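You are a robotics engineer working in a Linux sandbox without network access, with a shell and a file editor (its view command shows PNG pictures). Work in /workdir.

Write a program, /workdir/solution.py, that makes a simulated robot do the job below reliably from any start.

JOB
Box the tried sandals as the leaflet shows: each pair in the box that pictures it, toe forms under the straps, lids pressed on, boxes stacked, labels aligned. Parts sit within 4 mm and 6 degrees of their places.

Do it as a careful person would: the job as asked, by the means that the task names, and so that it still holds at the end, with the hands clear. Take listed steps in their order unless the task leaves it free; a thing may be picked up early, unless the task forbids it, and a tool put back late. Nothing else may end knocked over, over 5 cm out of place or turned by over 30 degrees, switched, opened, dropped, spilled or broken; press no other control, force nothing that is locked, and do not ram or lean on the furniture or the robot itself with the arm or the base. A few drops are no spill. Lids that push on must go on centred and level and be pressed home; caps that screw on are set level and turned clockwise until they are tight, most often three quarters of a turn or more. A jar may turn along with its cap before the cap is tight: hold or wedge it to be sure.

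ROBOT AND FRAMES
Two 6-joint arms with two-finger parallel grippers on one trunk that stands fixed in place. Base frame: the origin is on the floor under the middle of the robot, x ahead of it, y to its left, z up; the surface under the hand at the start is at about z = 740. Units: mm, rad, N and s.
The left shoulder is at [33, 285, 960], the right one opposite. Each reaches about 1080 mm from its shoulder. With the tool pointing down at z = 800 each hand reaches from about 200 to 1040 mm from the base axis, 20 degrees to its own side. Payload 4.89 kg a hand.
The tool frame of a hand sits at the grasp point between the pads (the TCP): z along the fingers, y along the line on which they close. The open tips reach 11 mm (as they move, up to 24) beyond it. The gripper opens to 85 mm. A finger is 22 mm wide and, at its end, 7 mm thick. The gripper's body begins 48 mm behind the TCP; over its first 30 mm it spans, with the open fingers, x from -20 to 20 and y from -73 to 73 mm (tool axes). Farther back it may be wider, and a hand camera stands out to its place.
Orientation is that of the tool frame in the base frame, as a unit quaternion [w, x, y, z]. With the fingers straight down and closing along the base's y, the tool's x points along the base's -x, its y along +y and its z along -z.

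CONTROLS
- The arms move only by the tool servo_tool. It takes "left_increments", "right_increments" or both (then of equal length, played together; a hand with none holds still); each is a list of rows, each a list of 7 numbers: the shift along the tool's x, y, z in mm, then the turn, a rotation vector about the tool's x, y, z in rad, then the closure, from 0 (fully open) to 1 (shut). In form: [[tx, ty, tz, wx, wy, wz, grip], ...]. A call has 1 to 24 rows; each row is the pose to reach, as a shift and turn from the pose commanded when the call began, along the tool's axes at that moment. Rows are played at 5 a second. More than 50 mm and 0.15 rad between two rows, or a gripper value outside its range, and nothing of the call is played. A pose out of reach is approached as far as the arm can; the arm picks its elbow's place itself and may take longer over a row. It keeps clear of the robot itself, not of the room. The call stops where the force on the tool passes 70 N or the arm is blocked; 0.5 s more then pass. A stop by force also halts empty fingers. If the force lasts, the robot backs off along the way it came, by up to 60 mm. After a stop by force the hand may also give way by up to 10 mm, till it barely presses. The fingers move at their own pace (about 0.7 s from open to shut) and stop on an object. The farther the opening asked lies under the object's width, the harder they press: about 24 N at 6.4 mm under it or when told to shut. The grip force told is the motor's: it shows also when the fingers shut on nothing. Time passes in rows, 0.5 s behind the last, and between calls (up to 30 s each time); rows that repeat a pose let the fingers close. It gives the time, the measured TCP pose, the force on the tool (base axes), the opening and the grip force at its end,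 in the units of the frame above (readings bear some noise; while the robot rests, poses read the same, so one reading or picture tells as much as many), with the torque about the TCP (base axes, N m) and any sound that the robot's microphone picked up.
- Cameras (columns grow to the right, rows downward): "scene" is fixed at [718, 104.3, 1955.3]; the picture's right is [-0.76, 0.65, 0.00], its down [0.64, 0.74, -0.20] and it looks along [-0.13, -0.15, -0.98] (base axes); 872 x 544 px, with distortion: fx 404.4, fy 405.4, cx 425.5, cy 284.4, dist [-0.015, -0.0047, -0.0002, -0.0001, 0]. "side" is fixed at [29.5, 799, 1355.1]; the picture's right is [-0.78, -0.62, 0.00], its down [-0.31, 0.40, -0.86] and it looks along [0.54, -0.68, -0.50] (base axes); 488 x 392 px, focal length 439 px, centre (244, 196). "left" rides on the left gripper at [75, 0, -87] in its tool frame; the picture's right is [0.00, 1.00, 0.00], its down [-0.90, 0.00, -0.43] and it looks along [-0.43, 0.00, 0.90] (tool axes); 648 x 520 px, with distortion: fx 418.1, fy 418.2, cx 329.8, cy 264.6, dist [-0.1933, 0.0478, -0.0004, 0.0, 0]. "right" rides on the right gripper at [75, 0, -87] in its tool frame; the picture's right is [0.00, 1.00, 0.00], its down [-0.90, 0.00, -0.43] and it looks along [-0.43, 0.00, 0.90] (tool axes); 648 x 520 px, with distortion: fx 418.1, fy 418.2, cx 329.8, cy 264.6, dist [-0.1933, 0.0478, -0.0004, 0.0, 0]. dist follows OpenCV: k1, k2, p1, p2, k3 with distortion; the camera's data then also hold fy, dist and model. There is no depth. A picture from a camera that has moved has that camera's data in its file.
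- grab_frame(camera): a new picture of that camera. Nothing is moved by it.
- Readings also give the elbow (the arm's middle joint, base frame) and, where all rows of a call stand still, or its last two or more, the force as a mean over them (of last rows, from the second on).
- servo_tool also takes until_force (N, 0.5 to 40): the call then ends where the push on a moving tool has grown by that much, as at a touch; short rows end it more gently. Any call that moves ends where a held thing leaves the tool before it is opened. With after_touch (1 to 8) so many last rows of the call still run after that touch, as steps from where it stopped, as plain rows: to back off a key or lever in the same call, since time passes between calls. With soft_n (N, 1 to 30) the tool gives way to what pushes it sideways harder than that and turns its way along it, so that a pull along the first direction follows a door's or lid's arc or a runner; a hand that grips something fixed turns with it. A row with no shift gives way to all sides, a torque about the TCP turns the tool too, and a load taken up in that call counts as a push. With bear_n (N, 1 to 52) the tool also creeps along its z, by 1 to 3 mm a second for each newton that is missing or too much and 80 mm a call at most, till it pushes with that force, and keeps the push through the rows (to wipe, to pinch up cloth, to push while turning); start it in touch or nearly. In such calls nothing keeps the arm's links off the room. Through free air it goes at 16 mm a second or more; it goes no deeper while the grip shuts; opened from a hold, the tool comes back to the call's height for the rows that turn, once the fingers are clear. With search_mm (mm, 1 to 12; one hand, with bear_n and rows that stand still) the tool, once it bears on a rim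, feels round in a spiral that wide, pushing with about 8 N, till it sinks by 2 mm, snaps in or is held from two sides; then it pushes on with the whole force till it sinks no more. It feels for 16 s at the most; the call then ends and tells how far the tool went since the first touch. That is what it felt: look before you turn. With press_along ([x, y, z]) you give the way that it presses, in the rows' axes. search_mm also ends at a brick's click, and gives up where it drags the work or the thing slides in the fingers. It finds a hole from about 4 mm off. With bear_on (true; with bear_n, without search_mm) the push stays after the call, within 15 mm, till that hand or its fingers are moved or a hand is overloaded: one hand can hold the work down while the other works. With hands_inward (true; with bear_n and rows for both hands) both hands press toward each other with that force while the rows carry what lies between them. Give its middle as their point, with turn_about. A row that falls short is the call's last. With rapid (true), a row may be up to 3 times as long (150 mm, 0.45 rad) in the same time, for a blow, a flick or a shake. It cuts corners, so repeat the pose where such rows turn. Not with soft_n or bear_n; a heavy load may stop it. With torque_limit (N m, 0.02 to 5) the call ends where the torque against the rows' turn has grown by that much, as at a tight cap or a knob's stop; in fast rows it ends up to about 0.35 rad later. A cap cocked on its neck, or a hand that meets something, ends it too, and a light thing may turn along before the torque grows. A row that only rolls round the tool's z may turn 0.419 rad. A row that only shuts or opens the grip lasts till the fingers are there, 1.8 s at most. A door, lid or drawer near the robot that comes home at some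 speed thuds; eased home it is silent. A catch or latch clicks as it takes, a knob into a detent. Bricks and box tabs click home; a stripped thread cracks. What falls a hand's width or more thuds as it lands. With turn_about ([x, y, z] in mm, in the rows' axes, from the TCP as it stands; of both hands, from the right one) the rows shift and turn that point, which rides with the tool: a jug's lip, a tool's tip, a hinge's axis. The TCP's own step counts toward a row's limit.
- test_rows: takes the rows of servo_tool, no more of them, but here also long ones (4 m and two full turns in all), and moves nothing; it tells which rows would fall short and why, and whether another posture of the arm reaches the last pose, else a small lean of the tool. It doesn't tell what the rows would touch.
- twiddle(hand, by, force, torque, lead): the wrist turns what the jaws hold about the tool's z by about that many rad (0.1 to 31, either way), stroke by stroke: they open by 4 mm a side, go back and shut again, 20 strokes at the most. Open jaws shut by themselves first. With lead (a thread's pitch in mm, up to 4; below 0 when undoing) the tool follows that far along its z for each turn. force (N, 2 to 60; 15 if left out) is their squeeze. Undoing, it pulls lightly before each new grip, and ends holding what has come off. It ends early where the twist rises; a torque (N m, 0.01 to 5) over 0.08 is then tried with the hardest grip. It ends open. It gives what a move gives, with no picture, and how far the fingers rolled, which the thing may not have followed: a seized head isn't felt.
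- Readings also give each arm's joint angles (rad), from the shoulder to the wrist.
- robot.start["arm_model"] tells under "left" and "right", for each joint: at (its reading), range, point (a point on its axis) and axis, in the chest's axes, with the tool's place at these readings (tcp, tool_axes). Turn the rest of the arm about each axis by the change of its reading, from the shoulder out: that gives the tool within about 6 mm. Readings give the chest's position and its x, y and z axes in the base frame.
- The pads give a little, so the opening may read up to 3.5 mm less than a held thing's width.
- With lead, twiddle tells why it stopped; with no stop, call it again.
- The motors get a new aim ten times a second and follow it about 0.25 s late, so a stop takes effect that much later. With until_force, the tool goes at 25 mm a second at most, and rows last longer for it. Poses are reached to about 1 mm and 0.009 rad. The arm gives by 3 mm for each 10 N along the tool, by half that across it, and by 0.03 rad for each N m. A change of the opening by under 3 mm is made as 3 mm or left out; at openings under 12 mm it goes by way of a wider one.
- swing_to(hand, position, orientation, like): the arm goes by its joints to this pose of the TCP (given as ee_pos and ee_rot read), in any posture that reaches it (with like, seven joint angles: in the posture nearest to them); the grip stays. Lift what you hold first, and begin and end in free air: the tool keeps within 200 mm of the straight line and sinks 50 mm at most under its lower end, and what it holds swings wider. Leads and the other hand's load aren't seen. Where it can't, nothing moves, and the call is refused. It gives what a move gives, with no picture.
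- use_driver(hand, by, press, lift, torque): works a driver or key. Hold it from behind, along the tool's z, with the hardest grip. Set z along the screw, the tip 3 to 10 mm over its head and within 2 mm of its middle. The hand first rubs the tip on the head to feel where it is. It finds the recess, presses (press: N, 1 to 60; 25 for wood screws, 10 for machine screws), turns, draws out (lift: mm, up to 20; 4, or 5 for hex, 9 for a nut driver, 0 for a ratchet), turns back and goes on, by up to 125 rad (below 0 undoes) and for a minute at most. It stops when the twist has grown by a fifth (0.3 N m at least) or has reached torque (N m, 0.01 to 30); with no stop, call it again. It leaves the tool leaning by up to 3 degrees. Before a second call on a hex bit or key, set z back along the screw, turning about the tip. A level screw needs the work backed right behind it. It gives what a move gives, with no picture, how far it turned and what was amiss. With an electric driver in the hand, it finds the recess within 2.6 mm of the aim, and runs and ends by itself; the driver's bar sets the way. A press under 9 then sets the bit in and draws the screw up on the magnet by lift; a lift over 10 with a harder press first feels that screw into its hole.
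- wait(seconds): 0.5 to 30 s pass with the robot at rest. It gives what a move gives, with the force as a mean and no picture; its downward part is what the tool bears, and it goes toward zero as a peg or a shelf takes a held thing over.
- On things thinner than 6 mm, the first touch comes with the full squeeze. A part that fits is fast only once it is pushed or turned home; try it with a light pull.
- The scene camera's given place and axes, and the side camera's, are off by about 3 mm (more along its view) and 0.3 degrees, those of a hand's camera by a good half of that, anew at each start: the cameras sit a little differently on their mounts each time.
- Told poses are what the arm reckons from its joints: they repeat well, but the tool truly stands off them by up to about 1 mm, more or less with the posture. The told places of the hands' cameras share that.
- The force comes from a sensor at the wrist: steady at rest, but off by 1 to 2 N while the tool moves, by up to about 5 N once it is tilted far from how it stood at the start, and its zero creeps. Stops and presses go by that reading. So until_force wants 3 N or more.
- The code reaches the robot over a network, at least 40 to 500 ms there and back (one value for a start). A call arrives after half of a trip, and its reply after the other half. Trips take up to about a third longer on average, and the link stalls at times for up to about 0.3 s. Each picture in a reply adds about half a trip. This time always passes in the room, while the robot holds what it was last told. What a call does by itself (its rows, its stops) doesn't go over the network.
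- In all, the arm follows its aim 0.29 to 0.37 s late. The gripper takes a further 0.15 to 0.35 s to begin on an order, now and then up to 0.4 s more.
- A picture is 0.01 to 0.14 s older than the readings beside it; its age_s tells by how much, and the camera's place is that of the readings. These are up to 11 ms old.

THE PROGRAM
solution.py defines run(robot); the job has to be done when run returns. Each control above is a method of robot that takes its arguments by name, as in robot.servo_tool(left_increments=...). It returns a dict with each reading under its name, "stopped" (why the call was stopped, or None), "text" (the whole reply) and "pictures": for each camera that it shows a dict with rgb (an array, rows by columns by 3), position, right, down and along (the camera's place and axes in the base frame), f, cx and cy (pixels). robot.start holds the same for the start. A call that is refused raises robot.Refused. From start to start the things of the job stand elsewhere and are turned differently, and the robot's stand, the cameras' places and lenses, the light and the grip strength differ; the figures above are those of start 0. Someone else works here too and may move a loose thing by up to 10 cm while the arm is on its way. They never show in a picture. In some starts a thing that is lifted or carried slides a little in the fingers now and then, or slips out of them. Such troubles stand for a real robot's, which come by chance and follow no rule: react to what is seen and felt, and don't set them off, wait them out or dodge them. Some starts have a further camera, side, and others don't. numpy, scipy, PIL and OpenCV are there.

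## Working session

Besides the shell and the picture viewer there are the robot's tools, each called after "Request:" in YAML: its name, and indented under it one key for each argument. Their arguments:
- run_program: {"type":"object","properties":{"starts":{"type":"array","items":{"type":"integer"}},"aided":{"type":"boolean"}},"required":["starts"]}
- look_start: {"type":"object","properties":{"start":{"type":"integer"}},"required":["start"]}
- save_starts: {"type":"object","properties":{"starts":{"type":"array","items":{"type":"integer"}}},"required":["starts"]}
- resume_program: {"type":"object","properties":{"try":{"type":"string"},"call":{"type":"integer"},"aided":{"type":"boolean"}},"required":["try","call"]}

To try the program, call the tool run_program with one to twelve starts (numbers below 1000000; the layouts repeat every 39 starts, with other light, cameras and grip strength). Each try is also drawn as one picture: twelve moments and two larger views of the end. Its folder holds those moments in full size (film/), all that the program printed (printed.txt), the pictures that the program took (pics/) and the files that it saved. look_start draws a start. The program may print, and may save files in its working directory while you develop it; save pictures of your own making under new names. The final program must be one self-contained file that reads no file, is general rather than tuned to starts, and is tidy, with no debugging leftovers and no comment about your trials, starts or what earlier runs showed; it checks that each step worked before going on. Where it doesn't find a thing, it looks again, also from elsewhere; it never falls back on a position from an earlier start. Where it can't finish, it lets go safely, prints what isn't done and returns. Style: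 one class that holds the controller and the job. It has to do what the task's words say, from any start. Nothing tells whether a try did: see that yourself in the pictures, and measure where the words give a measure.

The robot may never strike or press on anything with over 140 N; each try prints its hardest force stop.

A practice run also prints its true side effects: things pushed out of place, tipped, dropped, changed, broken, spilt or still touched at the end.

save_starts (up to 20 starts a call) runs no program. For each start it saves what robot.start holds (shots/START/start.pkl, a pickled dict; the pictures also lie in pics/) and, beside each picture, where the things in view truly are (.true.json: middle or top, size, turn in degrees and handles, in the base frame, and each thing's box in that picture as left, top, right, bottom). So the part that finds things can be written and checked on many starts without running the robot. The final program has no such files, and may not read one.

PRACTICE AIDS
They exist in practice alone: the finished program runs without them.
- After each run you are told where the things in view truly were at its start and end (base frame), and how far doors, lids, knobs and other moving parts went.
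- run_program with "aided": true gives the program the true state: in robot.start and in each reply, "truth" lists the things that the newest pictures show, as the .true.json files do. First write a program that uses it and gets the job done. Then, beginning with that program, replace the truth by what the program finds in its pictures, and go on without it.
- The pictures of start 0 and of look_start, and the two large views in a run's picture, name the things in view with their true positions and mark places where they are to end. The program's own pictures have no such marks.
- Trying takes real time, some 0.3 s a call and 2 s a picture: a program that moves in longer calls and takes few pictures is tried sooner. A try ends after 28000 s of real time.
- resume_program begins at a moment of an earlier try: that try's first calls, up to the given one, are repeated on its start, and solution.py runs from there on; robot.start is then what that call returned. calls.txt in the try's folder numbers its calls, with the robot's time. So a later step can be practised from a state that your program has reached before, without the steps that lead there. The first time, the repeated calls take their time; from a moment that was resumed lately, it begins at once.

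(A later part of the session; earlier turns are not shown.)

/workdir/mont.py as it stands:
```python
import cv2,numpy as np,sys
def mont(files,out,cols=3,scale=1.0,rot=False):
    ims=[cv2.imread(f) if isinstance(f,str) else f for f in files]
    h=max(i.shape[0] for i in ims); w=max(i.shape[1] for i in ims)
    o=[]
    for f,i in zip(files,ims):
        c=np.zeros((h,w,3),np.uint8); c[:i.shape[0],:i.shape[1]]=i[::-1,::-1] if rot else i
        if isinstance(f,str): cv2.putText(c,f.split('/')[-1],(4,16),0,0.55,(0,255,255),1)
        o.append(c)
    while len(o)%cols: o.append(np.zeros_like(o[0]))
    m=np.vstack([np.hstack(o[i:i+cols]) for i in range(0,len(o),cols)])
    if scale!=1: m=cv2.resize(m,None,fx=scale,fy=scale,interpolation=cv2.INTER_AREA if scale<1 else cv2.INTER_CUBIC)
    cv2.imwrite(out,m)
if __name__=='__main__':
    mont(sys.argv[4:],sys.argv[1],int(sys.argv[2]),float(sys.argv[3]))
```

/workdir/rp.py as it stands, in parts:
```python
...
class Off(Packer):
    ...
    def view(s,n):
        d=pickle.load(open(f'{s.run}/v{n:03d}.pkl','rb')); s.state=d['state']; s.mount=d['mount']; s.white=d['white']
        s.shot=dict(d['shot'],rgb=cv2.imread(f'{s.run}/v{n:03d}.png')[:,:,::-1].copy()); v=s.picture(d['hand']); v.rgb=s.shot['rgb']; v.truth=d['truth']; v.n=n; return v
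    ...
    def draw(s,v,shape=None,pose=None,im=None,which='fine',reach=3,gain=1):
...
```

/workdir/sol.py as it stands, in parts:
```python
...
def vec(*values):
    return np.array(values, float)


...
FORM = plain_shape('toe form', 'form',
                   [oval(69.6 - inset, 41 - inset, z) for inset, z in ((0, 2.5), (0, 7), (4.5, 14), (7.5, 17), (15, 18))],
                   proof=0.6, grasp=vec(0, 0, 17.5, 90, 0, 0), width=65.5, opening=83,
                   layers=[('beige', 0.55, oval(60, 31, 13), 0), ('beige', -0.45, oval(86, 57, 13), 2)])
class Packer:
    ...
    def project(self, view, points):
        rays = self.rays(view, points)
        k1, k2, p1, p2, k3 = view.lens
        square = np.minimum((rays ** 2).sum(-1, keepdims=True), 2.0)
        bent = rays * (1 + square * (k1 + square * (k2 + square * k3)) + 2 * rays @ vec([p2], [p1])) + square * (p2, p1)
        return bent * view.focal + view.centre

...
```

```bash
cd /workdir && cat wrap.py ed.py rp.py lg.sh; ./lg.sh 023_start7 | tail -80
```

```text
# ---- development wrapper ----
import pickle, time, traceback, functools
np.set_printoptions(precision=1, suppress=True, linewidth=220)
LOG = open('log.txt', 'w')
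def log(*a, out=False):
    s = ' '.join(str(x) for x in a); LOG.write(s + '\n'); LOG.flush()
    if out: print(s)
HEIGHT = {'coral': 26, 'teal': 24.5, 'toe': 9, 'box': 48, 'lid': 14}
def versus(shape, pose, truth):
    key = shape.name.split()[0]
    want = {'coral': 'coral slide', 'teal': 'teal cross', 'toe': 'toe form', 'box': 'sandal box', 'lid': 'lid'}[key]
    c = world(pose, (0, 0, HEIGHT[key])); L = [t for t in truth or [] if want in t['name']]
    if not L: return ''
    t = min(L, key=lambda t: np.linalg.norm(c - t['centre']))
    return f"ERR {c - t['centre']} {wrap(pose[3] - t['yaw'] - (90 if key in ('box', 'lid') else 0), shape.period):.1f} ttilt {t['tilt']}"
class Dev(Packer):
    n = 0; calls = 0; depth = 0
    def __init__(s, robot):
        class R:
            start = robot.start; Refused = robot.Refused
            def __getattr__(_, k):
                def f(**kw):
                    r = getattr(robot, k)(**kw); s.calls += 1; s.reply = r
                    if k == 'servo_tool' and r['stopped']: log('   ' * s.depth, '!stop', s.calls, r['stopped'][:150], *[(h[0], r[h + '_ee_pos'], r[h + '_force'], r[h + '_width']) for h in HANDS if h + '_increments' in kw])
                    return r
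                return f
        super().__init__(R())
    def picture(s, hand):
        v = super().picture(hand); s.n += 1; v.n = s.n; v.truth = s.reply.get('truth'); shot = s.reply['pictures'][hand]
        cv2.imwrite(f'v{s.n:03d}.png', shot['rgb'][:, :, ::-1])
        pickle.dump(dict(shot={k: x for k, x in shot.items() if k != 'rgb'}, hand=hand, truth=v.truth, mount=s.mount, white=s.white,
                         state={k: x for k, x in s.state.items() if k.endswith(('pos', 'rot', 'width'))}), open(f'v{s.n:03d}.pkl', 'wb'))
        return v
    def fit(s, shape, guess, views, slack, *a, **k):
        p, q = super().fit(shape, guess, views, slack, *a, **k)
        log('   ' * s.depth, 'fit', shape.name, [v.n for v in views], 'g', guess, '->', p, f'q {q:.2f}', versus(shape, p, views[-1].truth))
        return p, q
    def servo(s, rows, **o):
        super().servo(rows, **o)
        if o.get('bear_n'): log('   ' * s.depth, 'bear', s.between_hands() if len(rows) > 1 else '', *[(h[0], s.state[h + '_ee_pos'], s.state[h + '_force']) for h in rows])
    def play(s, paths, **o):
        r = super().play(paths, **o)
        for h, p in paths.items():
            if not r and np.linalg.norm(s.tool(h)[0] - p[-1][0]) > 2.5: log('   ' * s.depth, '!short', s.calls, h, p[-1][0], s.tool(h)[0], s.force(h))
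        return r
def brief(x):
    return x.name if hasattr(x, 'name') else x.shape.name if hasattr(x, 'pose') else f'v{x.n}' if hasattr(x, 'tone') else '(' + ', '.join(map(brief, x)) + ')' if isinstance(x, tuple) else str(x)
def traced(name):
    inner = getattr(Packer, name)
    def f(s, *a, **k):
        log('   ' * s.depth, f'> {name} c{s.calls} t{s.state["time"]:.0f}', brief(a)); s.depth += 1
        try: r = inner(s, *a, **k)
        except Exception as e:
            if not getattr(e, 'told', 0): log(f'   EXC in {name} c{s.calls} v{s.n}:', str(e)[:110], out=True); e.told = 1
            raise
        finally: s.depth -= 1
        if r is not None: log('   ' * s.depth, f'< {name}', brief(r))
        if name == 'pick': log('   ' * s.depth, '< pick w', s.state[a[0] + '_width'], s.force(a[0]), 'grasp', s.load.grasp)
        if name == 'calibrate': log('   ' * s.depth, '< mount', np.round(s.mount[a[0]], 2).tolist(), np.round(s.white[a[0]], 2).tolist())
        return r
    setattr(Dev, name, f)
for name in TRACED if 'TRACED' in globals() else 'survey read_label calibrate find install pick set_down recover form_in_sandal push take_lid fit_lid drop_lid press_lid close fill insert_form'.split():
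    if hasattr(Packer, name): traced(name)
def run(robot):
    d = Dev(robot)
    try: d.work()
    except Exception: log(traceback.format_exc()); log(traceback.format_exc()[-200:], out=True)
    log(f'calls {d.calls} pictures {d.n} time {d.state["time"]:.0f} cpu {time.process_time():.0f}', out=True)
def edit(*pairs,f='/workdir/sol.py'):
    s=open(f).read()
    for a,b in pairs:
        assert s.count(a)==1,(s.count(a),a)
        s=s.replace(a,b)
    open(f,'w').write(s)
def swap(start,end,new,f='/workdir/sol.py'):
    s=open(f).read(); assert s.count(start)==1,(s.count(start),start)
    a=s.index(start); b=s.index(end,a+len(start)); open(f,'w').write(s[:a]+new+s[b:])
import pickle,cv2,numpy as np,importlib,sys
from sol import *
from mont import mont
np.set_printoptions(precision=1,suppress=True,linewidth=200)
src=open('wrap.py').read(); exec(src[src.index('HEIGHT = '):src.index('class Dev')])
class Off(Packer):
    def __init__(s,run): s.run=run if run.startswith('runs') else 'runs/'+run; s.robot=s; s.settled=[]
    def view(s,n):
        d=pickle.load(open(f'{s.run}/v{n:03d}.pkl','rb')); s.state=d['state']; s.mount=d['mount']; s.white=d['white']
        s.shot=dict(d['shot'],rgb=cv2.imread(f'{s.run}/v{n:03d}.png')[:,:,::-1].copy()); v=s.picture(d['hand']); v.rgb=s.shot['rgb']; v.truth=d['truth']; v.n=n; return v
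    def grab_frame(s,camera): return {'pictures':{camera:s.shot}}
    def draw(s,v,shape=None,pose=None,im=None,which='fine',reach=3,gain=1):
        if im is None:
            im=np.clip(v.rgb[:,:,::-1]*float(gain),0,255).astype(np.uint8); m=np.isnan(v.tone[...,0]); im[m]=im[m]//2+np.uint8([0,40,0])
            cv2.putText(im,str(v.n),(4,16),0,.6,(0,255,255),1)
        if shape is not None:
            cue,c=getattr(shape,which); px=s.project(v,world(pose,c)); 
            if cue in('outside','form'):
                o=cv2.convexHull(s.rays(v,world(pose,c)).astype(np.float32),returnPoints=False)[:,0]; c=c[o]
            c=np.vstack([np.linspace(a,b,30 if len(c)<12 else 2) for a,b in zip(c,np.roll(c,-1,0))]); px=s.project(v,world(pose,c))
            cv2.polylines(im,[np.clip(px*16,-1e5,1e5).astype(np.int32)],True,(255,255,0),1,cv2.LINE_AA,4)
            p,n,seen,_=s.trace(v,*getattr(shape,which),pose,reach); e=((s.project(v,world(pose,p))-seen)*n).sum(1)
            for q,x in zip(seen,e): cv2.circle(im,(int(q[0]*16),int(q[1]*16)),20,(0,255,0) if abs(x)<1.2 else (0,0,255),-1,cv2.LINE_AA,4)
        return im
#!/bin/bash
# lg.sh run [grep pattern]
sed 's/  */ /g; s/\[ /[/g; s/ \]/]/g; s/ g \[[^]]*\]//; s/\(\.[0-9]\)[0-9]\{4,\}/\1/g; s/ ttilt / t/; s/ sandal//g; s/toe form/form/g' runs/$1/log.txt | grep -E -- "${2:-.}" | cut -c1-${3:-190}
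 > pick c138 t320 (left, form, [483.8 147.2 765.9 1.4 -10.1 -1.2], v47, 765.8)
 fit form [47, 49] -> [483.8 146.9 766.3 3.1 -10.6 -0.9] q 0.53 ERR [-1.9 -2. -1.8] 4.1 t2
 EXC in pick c141 v49: the form has moved
 > recover c141 t328 ()
 > find c143 t333 (form, [483.8 147.2 765.9 1.4 -10.1 -1.2], [483.1 148.2 768.4 -1. 0. -0.], left)
 fit form [50] -> [484. 147.4 767.3 2.6 -14.2 -2.1] q 0.90 ERR [-2.2 -1.4 -1.] 3.6 t2
 < find (left, [484. 147.4 767.3 2.6 -14.2 -2.1], v50)
 fit coral left [51] -> [541.1 145.7 752.9 -1. 0.4 0.] q 0.59 ERR [0.2 -0.3 -0.1] 0.0 t0
 fit coral left [51] -> [540.8 145.7 753. -1. 0. -0.] q 0.59 ERR [-0.2 -0.3 -0.] -0.0 t0
 > pick c148 t344 (left, form, [484. 147.4 767.3 2.6 -14.2 -2.1], v50, 767.2)
 fit form [50, 52] -> [483.9 147. 766.7 3.3 -11.8 -1.9] q 0.55 ERR [-2. -1.8 -1.5] 4.3 t2
 EXC in pick c151 v52: the form has moved
 > recover c151 t352 ()
 > find c153 t356 (form, [484. 147.4 767.3 2.6 -14.2 -2.1], [482.8 148.3 768.4 -1. 0. -0.], left)
 fit form [53] -> [484. 147.4 767.6 2.4 -15. -4.2] q 0.88 ERR [-2.3 -1. -0.7] 3.4 t2
 < find (left, [484. 147.4 767.6 2.4 -15. -4.2], v53)
 fit coral left [54] -> [541.1 145.5 752.8 -0.9 0.5 -0.1] q 0.58 ERR [0.3 -0.5 -0.2] 0.1 t0
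 fit coral left [54] -> [540.8 145.5 753. -1. 0. -0.] q 0.58 ERR [-0.2 -0.5 -0.] 0.0 t0
 > pick c158 t367 (left, form, [484. 147.4 767.6 2.4 -15. -4.2], v53, 767.5)
 fit form [53, 55] -> [483.7 147.2 767.3 3.4 -10.9 -1.7] q 0.50 ERR [-2. -1.7 -0.9] 4.4 t2
 EXC in pick c161 v55: the form has moved
 > recover c161 t375 ()
 > find c163 t380 (form, [484. 147.4 767.6 2.4 -15. -4.2], [482.8 148.1 768.4 -1. 0. -0.], left)
 fit form [56] -> [484.1 147.8 769.2 2.2 -18.7 -7.2] q 0.86 ERR [-2.8 -0.2 0.7] 3.2 t2
 < find (left, [484.1 147.8 769.2 2.2 -18.7 -7.2], v56)
 fit coral left [57] -> [541.1 145.7 752.7 -1. 0.4 -0.1] q 0.57 ERR [0.2 -0.3 -0.3] 0.0 t0
 fit coral left [57] -> [540.8 145.7 753. -1. 0. -0.] q 0.58 ERR [-0.2 -0.3 -0.] -0.0 t0
 > pick c168 t390 (left, form, [484.1 147.8 769.2 2.2 -18.7 -7.2], v56, 769.2)
 fit form [56, 58] -> [483.6 147.1 767. 3.4 -11.7 -3.1] q 0.51 ERR [-2.2 -1.5 -1.2] 4.4 t2
 EXC in pick c171 v58: the form has moved
 > recover c171 t398 ()
 > find c173 t403 (form, [484.1 147.8 769.2 2.2 -18.7 -7.2], [482.9 148.3 768.4 -1. 0. -0.], left)
 fit form [59] -> [484.2 147.5 769.9 2.6 -18.8 -8.6] q 0.91 ERR [-2.7 -0.3 1.4] 3.6 t2
 < find (left, [484.2 147.5 769.9 2.6 -18.8 -8.6], v59)
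 fit coral left [60] -> [541.3 145.8 752.7 -0.9 0.4 -0.1] q 0.60 ERR [0.5 -0.2 -0.3] 0.1 t0
 fit coral left [60] -> [541. 145.8 753. -1. 0. -0.] q 0.60 ERR [0. -0.2 -0.] 0.0 t0
 > pick c178 t414 (left, form, [484.2 147.5 769.9 2.6 -18.8 -8.6], v59, 769.9)
 fit form [59, 61] -> [483.8 146.9 767.1 3.5 -12.4 -4.] q 0.54 ERR [-2.1 -1.6 -1.1] 4.5 t2
 EXC in pick c181 v61: the form has moved
 > recover c181 t422 ()
 > find c183 t427 (form, [484.2 147.5 769.9 2.6 -18.8 -8.6], [483. 148.4 768.4 -1. 0. -0.], left)
 fit form [62] -> [484.3 147.9 770.5 2.7 -19.6 -9.8] q 0.95 ERR [-2.7 0.2 1.9] 3.7 t2
 < find (left, [484.3 147.9 770.5 2.7 -19.6 -9.8], v62)
 fit coral left [63] -> [541.2 145.6 752.9 -1. 0.5 0.1] q 0.60 ERR [0.4 -0.4 -0.1] 0.0 t0
 fit coral left [63] -> [540.9 145.6 753. -1. 0. -0.] q 0.60 ERR [-0.1 -0.4 -0.] -0.0 t0
 > pick c188 t437 (left, form, [484.3 147.9 770.5 2.7 -19.6 -9.8], v62, 770.5)
 fit form [62, 64] -> [484. 147.3 767.6 3.6 -12.8 -4.8] q 0.51 ERR [-2. -1.1 -0.6] 4.6 t2
 EXC in pick c191 v64: the form has moved
 > recover c191 t445 ()
 EXC in install c193 v64: the form could not be put in its place
Traceback (most recent call last):
 File "solution.py", line 894, in run
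 try: d.work()
 ~~~~~~^^
 File "solution.py", line 816, in work
 self.fill(coral, 'coral')
 ~~~~~~~~~^^^^^^^^^^^^^^^^
 File "solution.py", line 880, in f
 try: r = inner(s, *a, **k)
 ~~~~~^^^^^^^^^^^^
 File "solution.py", line 812, in fill
 self.insert_form(sandal)
 ~~~~~~~~~~~~~~~~^^^^^^^^
 File "solution.py", line 880, in f
 try: r = inner(s, *a, **k)
 ~~~~~^^^^^^^^^^^^
 File "solution.py", line 696, in insert_form
 hand, pose = self.install(FORM,, place, 1.2)
 ~~~~~~~~~~~~^^^^^^^^^^^^^^^^^^^^^^^^^^
 File "solution.py", line 880, in f
 try: r = inner(s, *a, **k)
 ~~~~~^^^^^^^^^^^^
 File "solution.py", line 645, in install
 raise RuntimeError(f'the {shape.name} could not be put in its place')
RuntimeError: the form could not be put in its place
 ~~~~~^^^^^^^^^^^^
 File "solution.py", line 645, in install
 raise RuntimeError(f'the {shape.name} could not be put in its place')
RuntimeError: the form could not be put in its place
calls 193 pictures 64 time 450 cpu 18
```

```bash
cd /workdir && sed -n 318,532p sol.py
```

```text
            return tone[:, 4 + shift:tone.shape[1] - 4 + shift]

        lighter = (np.exp(at(1)[..., 2]) - np.exp(at(-1)[..., 2])) / 0.06
        if cue == 'outside':
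            return lighter * colour('navy', at(-2)) * (1 - colour('navy', at(3)))
        if cue == 'lining':
            return -lighter * colour('navy', at(2)) * (1 - colour('navy', at(-3)))
        if cue == 'stitch':
            inner, middle, outer = (np.exp(at(shift) @ vec(0, 1, 1)) for shift in (-2, 0, 2))
            return (2 * middle / (inner + outer) - 1) / 0.06 * colour('sole', at(-4)) * colour('sole', (at(3) + at(4)) / 2)
        uncovered = 1 - np.maximum(colour('coral', at(4)), colour('teal', at(4)))
        if cue == 'footbed':
            return (at(-1) - at(1))[..., 0] / 0.05 * colour('sole', at(-3)) * (1 - colour('sole', at(4))) * uncovered
        step = (at(1) + at(2) - at(-1) - at(-2)) @ vec(0.25, -0.5, 0)
        warmth = at(-4) @ vec(0.5, -1, 0)
        inside = ramp(warmth, 0.03, 0.06) * np.where(step > 0, ramp(-warmth, -0.32, -0.25), ramp(-warmth, -0.2, -0.15))
        return np.abs(step) / 0.035 * inside * (1 - colour('beige', at(4))) * uncovered

    def trace(self, view, cue, corners, pose, reach):
        """Points of an outline that a picture shows, their normals and pixels there, and how many were in view."""
        rays = self.rays(view, world(pose, corners)).astype(np.float32)
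        order = cv2.convexHull(rays, returnPoints=False)[:, 0] if cue in ('outside', 'form') else np.arange(len(rays))
        sense = np.sign(cv2.contourArea(rays[order], oriented=True))
        order = np.append(order, order[0])
        run = np.append(0, np.cumsum(np.linalg.norm(np.diff(rays[order], axis=0), axis=1)))
        marks = np.linspace(0, run[-1], int(np.clip(run[-1] / 0.012, 50, 900)), endpoint=False)
        points, ahead = (np.column_stack([np.interp(marks + lead, run, axis) for axis in corners[order].T]) for lead in (0, 0.001))
        pixels = self.project(view, world(pose, points))
        along = self.project(view, world(pose, ahead)) - pixels
        along /= np.linalg.norm(along, axis=1, keepdims=True) + 1e-9
        normals = along[:, ::-1] * (sense, -sense)
        offsets = np.arange(-reach - 5, reach + 6)
        grid = (pixels[:, None, None] + offsets[:, None, None] * normals[:, None, None]
                + np.arange(-3, 4)[:, None] * along[:, None, None])
        strength = self.evidence(cue, self.sample(view, grid).mean(2))
        in_view = np.isfinite(strength[:, reach + 1]).sum()
        strength = np.nan_to_num(strength)
        inner = strength[:, 1:-1]
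        peaks = np.where((inner > 1) & (inner >= strength[:, :-2]) & (inner >= strength[:, 2:]), inner, 0)
        best = 1 + np.argmax(np.sqrt(peaks) / (1 + (offsets[5:-5] / reach) ** 2), axis=1)
        before, peak, after = (strength[np.arange(len(best)), best + k] for k in (-1, 0, 1))
        shift = best - reach - 1 + (after - before) / np.maximum(4 * peak - 2 * before - 2 * after, 1e-6)
        found = peaks.any(1)
        return points[found], normals[found], (pixels + shift[:, None] * normals)[found], in_view

    def fit(self, shape, guess, views, slack, calibrate=False):
        """The pose that lays a shape's outline on the pictures, and the share of that outline which they bear out."""
        hand = views[0].hand
        start = np.append(guess, self.mount[hand] if calibrate else [])
        stiffness = np.diag(1 / vec(*slack, 2, 2, 2, 0.25, 0.25, 0.25)[:len(start)] ** 2)

        def errors(values):
            if calibrate:
                self.mount[hand] = values[6:]
            return np.concatenate([((self.project(view, world(values[:6], points)) - seen) * normals).sum(1)
                                   for view, points, normals, seen, _ in matches])

        values = start
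        for reach in (20, 14, 9, 6, 4, 3, 3):
            matches = [(view, *self.trace(view, *(shape.rough if reach > 5 else shape.fine), values[:6], reach)) for view in views]
            for scale in (reach / 3, reach / 6):
                error = errors(values)
                slopes = np.column_stack([errors(values + 0.01 * unit) - error for unit in np.eye(len(values))]) / 0.01
                weighted = slopes.T * 0.25 / (1 + (error / scale) ** 2)
                values = values - np.linalg.solve(weighted @ slopes + stiffness, weighted @ error + stiffness @ (values - start))
        return values[:6], np.sum(np.abs(errors(values)) < 1.2) / max(sum(match[-1] for match in matches), 30)

    def measure(self, shape, guess, views, floor):
        """The pose of a thing near a guess, made exact where it lies level on the floor given; None if it isn't there."""
        pose, proof = self.fit(shape, guess, views, FREE)
        if tilt(pose) < (6 if shape is FORM else 2) and abs(pose[2] - floor) < 3.5:
            pose, proof = self.fit(shape, vec(*pose[:2], floor, pose[3], 0, 0), views, LEVEL)
        return pose if proof > shape.proof else None

    def search(self, shape, views, centre, radius):
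        """Level poses round a centre, at its height, where the pictures show a shape's colours; the best first."""
        cell = 3.0
        span = np.arange(-radius - 165, radius + 166, cell)
        ground = np.stack([*np.meshgrid(centre[0] + span, centre[1] + span), np.full((len(span),) * 2, centre[2])], -1)
        charts = []
        for name, _, corners, _ in shape.layers:
            points = ground + (0, 0, corners[:, 2].mean())
            total, weights = 0, 1e-4
            for view in views:
                share = colour(name, self.sample(view, self.project(view, points)))
                steep = ((view.origin[2] - points[..., 2]) / np.linalg.norm(view.origin - points, axis=-1)) ** 8
                total, weights = total + np.nan_to_num(2 * share - 1) * steep, weights + np.isfinite(share) * steep
            charts.append((total / weights).astype(np.float32))
        best, best_yaw = np.full(ground.shape[:2], -1.0), np.zeros(ground.shape[:2])
        for yaw in range(0, shape.period, 10 if shape is FORM else 5):
            score = 0
            for chart, (_, weight, corners, stroke) in zip(charts, shape.layers):
                half = int(np.linalg.norm(corners[:, :2], axis=1).max() / cell) + 3
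                stencil = np.zeros((2 * half + 1,) * 2, np.float32)
                drawn = [np.round(((corners @ turn(yaw).T)[:, :2] / cell + half) * 16).astype(np.int32)]
                if stroke:
                    cv2.polylines(stencil, drawn, True, 1, stroke, shift=4)
                else:
                    cv2.fillPoly(stencil, drawn, 1, shift=4)
                score = score + weight * cv2.filter2D(chart, -1, stencil / stencil.sum(), borderType=cv2.BORDER_CONSTANT)
            best_yaw[score > best] = yaw
            best = np.maximum(best, score)
        best[np.abs(ground - centre[:3]).max(-1) > radius] = -1
        poses, enough = [], max(0.4, 0.7 * best.max() if shape is not BOX else 0)
        while len(poses) < 6 and best.max() > enough:
            spot = np.unravel_index(best.argmax(), best.shape)
            poses.append(vec(*ground[spot], best_yaw[spot], 0, 0))
            best[np.linalg.norm(ground - ground[spot], axis=-1) < 0.9 * np.ptp(shape.fine[1][:, 1])] = -1
        return poses

    # Finding things

    def survey(self):
        self.overview = []
        for x, pitch in ((330, 0), (560, 0), (760, -6)):
            self.travel({hand: (vec(x, 250 * SIDE[hand], 1110), turn(0, pitch) @ DOWN) for hand in HANDS})
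            self.overview += [self.picture(hand) for hand in HANDS]

    @staticmethod
    def nearer_hand(pose):
        return 'left' if pose[1] > 0 else 'right'

    def grasp_for(self, hand, shape, pose):
        """The tool's pose in a thing's frame, the other way round where the wrist demands it."""
        grasp = shape.grasp.copy()
        if shape is BOX:
            grasp[1] *= np.sign(-SIDE[hand] * np.cos(np.radians(pose[3])))
        tool = compose(pose, grasp)
        if abs(wrap(tool[3] - self.heading(hand, tool))) > (165 if shape.period == 360 else 90):
            grasp[3] += 180
        return grasp

    def inspect(self, hand, shape, guess):
        """Looks at a thing from close by, and round about if it has gone; gives its pose, or None, and the picture."""
        if shape in (BOX, LID):
            yaw = guess[3] + 90 + 180 * round((self.heading(hand, guess) - guess[3] - 90) / 180)
            view = self.look_at(hand, world(guess, (0, 0, BOX_HEIGHT if shape is BOX else LID_HEIGHT)), 270, yaw)
        else:
            view = self.look_at(hand, guess, 250, guess[3] + self.grasp_for(hand, shape, guess)[3])
        pose = self.measure(shape, guess, [view], guess[2])
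        if pose is None:
            for start in self.search(shape, [view], guess, 130):
                pose = self.measure(shape, start, [view], guess[2])
                if pose is not None and not self.is_settled(shape, pose):
                    break
                pose = None
        return (None if pose is None else facing(shape, pose, guess[3])), view

    def is_settled(self, shape, pose):
        return any(kind is shape and apart(pose, place) < 35 for kind, place in self.settled)

    def candidates(self, shape, guess, near):
        """Places to look for a thing: where it should be, where the overview shows one, and so again after a new survey."""
        if guess is not None:
            yield guess
        for fresh in (False, True):
            if fresh:
                self.survey()
            for level in (BOARD, self.ceiling - BOX_HEIGHT + 10)[:1 + fresh]:
                poses = self.search(shape, self.overview, vec(600, 0, level), 620)
                yield from sorted((pose for pose in poses if not self.is_settled(shape, pose)), key=lambda pose: apart(pose, near))

    def find(self, shape, guess, near, hand=None):
        for place in self.candidates(shape, guess, near):
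            looker = hand if hand and place is guess else self.nearer_hand(place)
            pose, view = self.inspect(looker, shape, place)
            if pose is not None:
                return looker, pose if place is guess else facing(shape, pose, near[3]), view
        raise LookupError(f'no {shape.name} was found')

    def refresh(self, hand, thing):
        """Measures a box or a boxed sandal anew with this hand's camera."""
        for _ in range(2):
            pose, _ = self.inspect(hand, thing.shape, thing.pose)
            if pose is None:
                break
            moved, thing.pose = apart(pose, thing.pose), pose
            if moved < 15:
                return pose
        thing.pose = self.find(thing.shape, None, thing.pose)[1]
        return thing.pose

    def read_label(self, box):
        """Turns a box's frame to have the label at its back; tells how much more coral than teal the label shows."""
        hand = self.nearer_hand(box.pose)
        face = np.stack(np.meshgrid([-150], np.arange(-55, 56), np.arange(15, 70)), -1)[:, 0]
        for half_turn in (0, 180):
            pose = box.pose + (0, 0, 0, half_turn, 0, 0)
            camera = world(pose, (-235, 0, 260)) + (0, 70 * SIDE[hand], 0)
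            view = self.look_from(hand, camera, pose[3])
            tone = self.sample(view, self.project(view, world(pose, face)))
            if np.nanmean(colour('navy', tone)) < 0.5:
                box.pose = pose
                return np.nanmean(colour('coral', tone) - colour('teal', tone))
        raise LookupError('no label was found on a box')

    def calibrate(self, hand, box):
        """Learns the camera's colour cast and how it sits on the hand, from views of the empty box."""
        views = []
        for distance, yaw in ((280, 90), (330, 0), (280, -90), (190, -90)):
            views.append(self.look_at(hand, world(box.pose, (0, 0, BOX_HEIGHT)), distance, box.pose[3] + yaw))
            box.pose, proof = self.fit(BOX, box.pose, views, LEVEL)
        floor = np.stack(np.meshgrid(np.arange(-100, 100, 4), np.arange(-50, 50, 4), [BOX_FLOOR]), -1)[:, :, 0]
        self.white[hand] += np.nanmedian(self.sample(views[0], self.project(views[0], world(box.pose, floor))), (0, 1))
        box.pose, proof = self.fit(BOX, box.pose, views, LEVEL, calibrate=True)
        if proof < 0.75:
            raise RuntimeError('the views of the box do not agree')

    def find_boxes(self):
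        self.survey()
        boxes = []
        for guess in self.search(BOX, self.overview, vec(600, 0, BOARD), 620)[:2]:
            guess[3] = wrap(guess[3], 180)
            boxes.append(SimpleNamespace(shape=BOX, pose=guess))
            self.refresh(self.nearer_hand(guess), boxes[-1])
```

```bash
cd /workdir && ./lg.sh 023_start7 | head -130 | tail -75
```

```text
 fit coral left [30] -> [542.1 146.3 753. -1. -0. -0.] q 0.75 ERR [1.1 0.3 -0.] 0.0 t0
 < find (right, [542.1 146.3 753. -1. -0. -0.], v30)
 fit box [31] -> [541.2 103.4 748.9 -0.4 0.1 0.] q 0.98 ERR [0.2 0.4 -0.1] -0.4 t0
 fit box [31] -> [541.2 103.3 749. -0.4 0. -0.] q 0.98 ERR [0.2 0.3 -0.] -0.4 t0
 < install (right, [542.1 146.3 753. -1. -0. -0.])
 > install c82 t189 (coral right, box, [0. -43. 4. 180. 0. 0.], 1.3)
 > find c82 t189 (coral right, None, [540.9 60.3 753. 179.6 -0. 0.], None)
 fit coral right [32] -> [536.7 269.7 749. 176.7 -0. -1.2] q 0.68 ERR [-0.4 -0.8 -0.] -0.3 t0
 fit coral right [32] -> [536.7 269.5 749. 176.7 -0. -0.] q 0.68 ERR [-0.3 -0.5 -0.] -0.3 t0
 < find (left, [536.7 269.5 749. 176.7 -0. -0.], v32)
 fit box [33] -> [540.8 102.6 748.9 -0.4 0. -0.1] q 0.98 ERR [-0.2 -0.3 -0.1] -0.4 t0
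 fit box [33] -> [540.8 102.7 749. -0.4 0. -0.] q 0.98 ERR [-0.2 -0.3 -0.] -0.4 t0
 > pick c87 t207 (left, coral right, [536.7 269.5 749. 176.7 -0. -0.], v32, 748.9)
 fit coral right [32, 34] -> [536.3 269.6 749.2 176.8 0.4 -0.9] q 0.67 ERR [-0.9 -0.7 0.2] -0.2 t0
 fit coral right [32, 34] -> [536.7 269.4 749. 176.6 0. -0.] q 0.67 ERR [-0.3 -0.6 0.] -0.4 t0
 < pick w 61.9 [-2.3 0.8 6.2] grasp [36.2 -0.2 50.6 85.8 0.1 -0.4]
 > set_down c92 t217 ([540.5 59.7 753. 179.6 -0. 0.])
 fit coral right [35] -> [545. 58.4 865.6 181.3 3.1 -1.9] q 0.35 ERR [2.6 -2.5 -4.4] 0.3 t1
 fit coral right [36] -> [543.3 59. 757.8 182.2 3.6 -3.] q 0.40 ERR [0.7 -3.4 -4.3] 1.2 t0
 > find c100 t234 (coral right, [540.5 59.7 753. 179.6 -0. 0.], [540.5 59.7 753. 179.6 -0. 0.], left)
 fit coral right [37] -> [540.4 59.9 753.2 180.2 -0. -1.1] q 0.65 ERR [-0.5 -1.5 0.2] -0.8 t0
 fit coral right [37] -> [540.4 59.7 753. 180.2 -0. -0.] q 0.65 ERR [-0.6 -1.3 -0.] -0.8 t0
 < find (left, [540.4 59.7 753. -179.8 -0. -0.], v37)
 fit box [38] -> [540.6 102.4 748.9 -0.4 0. -0.1] q 0.98 ERR [-0.4 -0.6 -0.1] -0.4 t0
 fit box [38] -> [540.6 102.5 749. -0.4 0. -0.] q 0.98 ERR [-0.4 -0.5 -0.] -0.4 t0
 < install (left, [540.4 59.7 753. -179.8 -0. -0.])
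 > insert_form c104 t240 (coral left)
 > install c104 t240 (form, coral left, [-58. 1.6 15.4 0. 0. 0.], 1.2)
 > find c104 t240 (form, None, [484.1 148.9 768.4 -1. -0. -0.], None)
 fit form [39] -> [734.9 383.8 748.8 5.8 -1.3 -0.7] q 1.00 ERR [-0.3 -1.1 -0.2] -0.2 t0
 fit form [39] -> [734.8 383.9 749. 5.5 0. -0.] q 1.00 ERR [-0.2 -1.1 -0.] -0.5 t0
 < find (left, [734.8 383.9 749. 5.5 0. -0.], v39)
 fit coral left [40] -> [540.6 145.6 752.9 -1. -0.1 -0.5] q 0.75 ERR [-0.5 -0.2 -0.1] -0.0 t0
 fit coral left [40] -> [540.7 145.6 753. -1. -0. -0.] q 0.75 ERR [-0.3 -0.4 -0.] -0.0 t0
 > pick c109 t252 (left, form, [734.8 383.9 749. 5.5 0. -0.], v39, 748.9)
 fit form [39, 41] -> [734.4 384.1 750. 5.7 0.2 -0.4] q 0.93 ERR [-0.6 -0.9 1.] -0.3 t0
 fit form [39, 41] -> [734.3 384.4 749. 5.9 0. -0.] q 0.93 ERR [-0.7 -0.6 0.] -0.1 t0
 < pick w 65.6 [-0.7 1. 3.2] grasp [0.1 -0.4 18.4 89.7 -0.2 -0.2]
 > set_down c114 t264 ([482.7 148.3 768.4 -1. -0. -0.])
 fit form [42] -> [481.9 146.8 871.4 -7. -3.9 2.6] q 0.52 ERR [-3.7 -1.5 1.4] -6.0 t0
 fit form [43] -> [480.7 148.5 778.7 -2.8 -0.8 2.9] q 0.83 ERR [-3.5 -1. 0.7] -1.8 t0
 > find c122 t281 (form, [482.7 148.3 768.4 -1. -0. -0.], [482.7 148.3 768.4 -1. -0. -0.], left)
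 fit form [44] -> [483.7 147.2 765.2 0.9 -6.6 0.9] q 0.77 ERR [-1.3 -2. -2.9] 1.9 t2
 < find (left, [483.7 147.2 765.2 0.9 -6.6 0.9], v44)
 fit coral left [45] -> [541.2 145.5 752.7 -1. 0.4 -0.1] q 0.59 ERR [0.4 -0.4 -0.3] 0.0 t0
 fit coral left [45] -> [541. 145.5 753. -1. 0. -0.] q 0.59 ERR [-0. -0.5 -0.] -0.0 t0
 > pick c128 t297 (left, form, [483.7 147.2 765.2 0.9 -6.6 0.9], v44, 765.1)
 fit form [44, 46] -> [483.7 147. 766.7 2.8 -10. -0.6] q 0.57 ERR [-1.8 -2. -1.4] 3.8 t2
 EXC in pick c131 v46: the form has moved
 > recover c131 t305 ()
 > find c133 t310 (form, [483.7 147.2 765.2 0.9 -6.6 0.9], [483. 148.1 768.4 -1. 0. -0.], left)
 fit form [47] -> [483.8 147.2 765.9 1.4 -10.1 -1.2] q 0.84 ERR [-1.8 -1.6 -2.3] 2.4 t2
 < find (left, [483.8 147.2 765.9 1.4 -10.1 -1.2], v47)
 fit coral left [48] -> [541.4 145.5 752.8 -0.9 0.5 0.] q 0.58 ERR [0.6 -0.5 -0.2] 0.1 t0
 fit coral left [48] -> [541. 145.5 753. -1. 0. -0.] q 0.59 ERR [0. -0.5 -0.] -0.0 t0
 > pick c138 t320 (left, form, [483.8 147.2 765.9 1.4 -10.1 -1.2], v47, 765.8)
 fit form [47, 49] -> [483.8 146.9 766.3 3.1 -10.6 -0.9] q 0.53 ERR [-1.9 -2. -1.8] 4.1 t2
 EXC in pick c141 v49: the form has moved
 > recover c141 t328 ()
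 > find c143 t333 (form, [483.8 147.2 765.9 1.4 -10.1 -1.2], [483.1 148.2 768.4 -1. 0. -0.], left)
 fit form [50] -> [484. 147.4 767.3 2.6 -14.2 -2.1] q 0.90 ERR [-2.2 -1.4 -1.] 3.6 t2
 < find (left, [484. 147.4 767.3 2.6 -14.2 -2.1], v50)
 fit coral left [51] -> [541.1 145.7 752.9 -1. 0.4 0.] q 0.59 ERR [0.2 -0.3 -0.1] 0.0 t0
 fit coral left [51] -> [540.8 145.7 753. -1. 0. -0.] q 0.59 ERR [-0.2 -0.3 -0.] -0.0 t0
 > pick c148 t344 (left, form, [484. 147.4 767.3 2.6 -14.2 -2.1], v50, 767.2)
 fit form [50, 52] -> [483.9 147. 766.7 3.3 -11.8 -1.9] q 0.55 ERR [-2. -1.8 -1.5] 4.3 t2
 EXC in pick c151 v52: the form has moved
 > recover c151 t352 ()
 > find c153 t356 (form, [484. 147.4 767.3 2.6 -14.2 -2.1], [482.8 148.3 768.4 -1. 0. -0.], left)
 fit form [53] -> [484. 147.4 767.6 2.4 -15. -4.2] q 0.88 ERR [-2.3 -1. -0.7] 3.4 t2
 < find (left, [484. 147.4 767.6 2.4 -15. -4.2], v53)
 fit coral left [54] -> [541.1 145.5 752.8 -0.9 0.5 -0.1] q 0.58 ERR [0.3 -0.5 -0.2] 0.1 t0
 fit coral left [54] -> [540.8 145.5 753. -1. 0. -0.] q 0.58 ERR [-0.2 -0.5 -0.] 0.0 t0
 > pick c158 t367 (left, form, [484. 147.4 767.6 2.4 -15. -4.2], v53, 767.5)
 fit form [53, 55] -> [483.7 147.2 767.3 3.4 -10.9 -1.7] q 0.50 ERR [-2. -1.7 -0.9] 4.4 t2
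```

```bash
cd /workdir && cat > tmp/x.py <<'E'
from rp import *
o=Off('023_start7')
ims=[]
for n,g in ((44,[483.7,147.2,765.2,.9,-6.6,.9]),(46,[483.7,147,766.7,2.8,-10,-.6]),(43,[480.7,148.5,778.7,-2.8,-.8,2.9]),(42,[481.9,146.8,871.4,-7,-3.9,2.6])):
    v=o.view(n); im=o.draw(v,FORM,vec(*g))
    t=[t for t in v.truth if 'toe form' in t['name']]; t=min(t,key=lambda t:np.linalg.norm(vec(*t['centre'])-g[:3])); print(n,t)
    c=o.project(v,vec(*g[:3])[None]+(0,0,9))[0].astype(int); r=80 if n==44 else 150
    x0,y0=max(c[0]-r,0),max(c[1]-r,0); 
    raw=v.rgb[:,:,::-1]
    ims+=[cv2.resize(a[y0:y0+2*r,x0:x0+2*r],(480,480),interpolation=cv2.INTER_CUBIC) for a in (im,raw)]
mont(ims,'tmp/m.png',4,1)
E
python - < tmp/x.py
```

```text
44 {'name': 'toe form', 'centre': [484.0, 149.0, 777.0], 'size': [70.0, 40.0, 18.0], 'yaw': 179.0, 'tilt': 2, 'foot_top_z': [767.0, 787.0]}
46 {'name': 'toe form', 'centre': [484.0, 149.0, 777.0], 'size': [70.0, 40.0, 18.0], 'yaw': 179.0, 'tilt': 2, 'foot_top_z': [767.0, 787.0]}
43 {'name': 'toe form', 'centre': [484.0, 149.0, 787.0], 'size': [70.0, 40.0, 18.0], 'yaw': 179.0, 'tilt': 0, 'foot_top_z': [777.0, 796.0]}
42 {'name': 'toe form', 'centre': [485.0, 148.0, 879.0], 'size': [70.0, 40.0, 18.0], 'yaw': 179.0, 'tilt': 0, 'foot_top_z': [870.0, 889.0]}
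```

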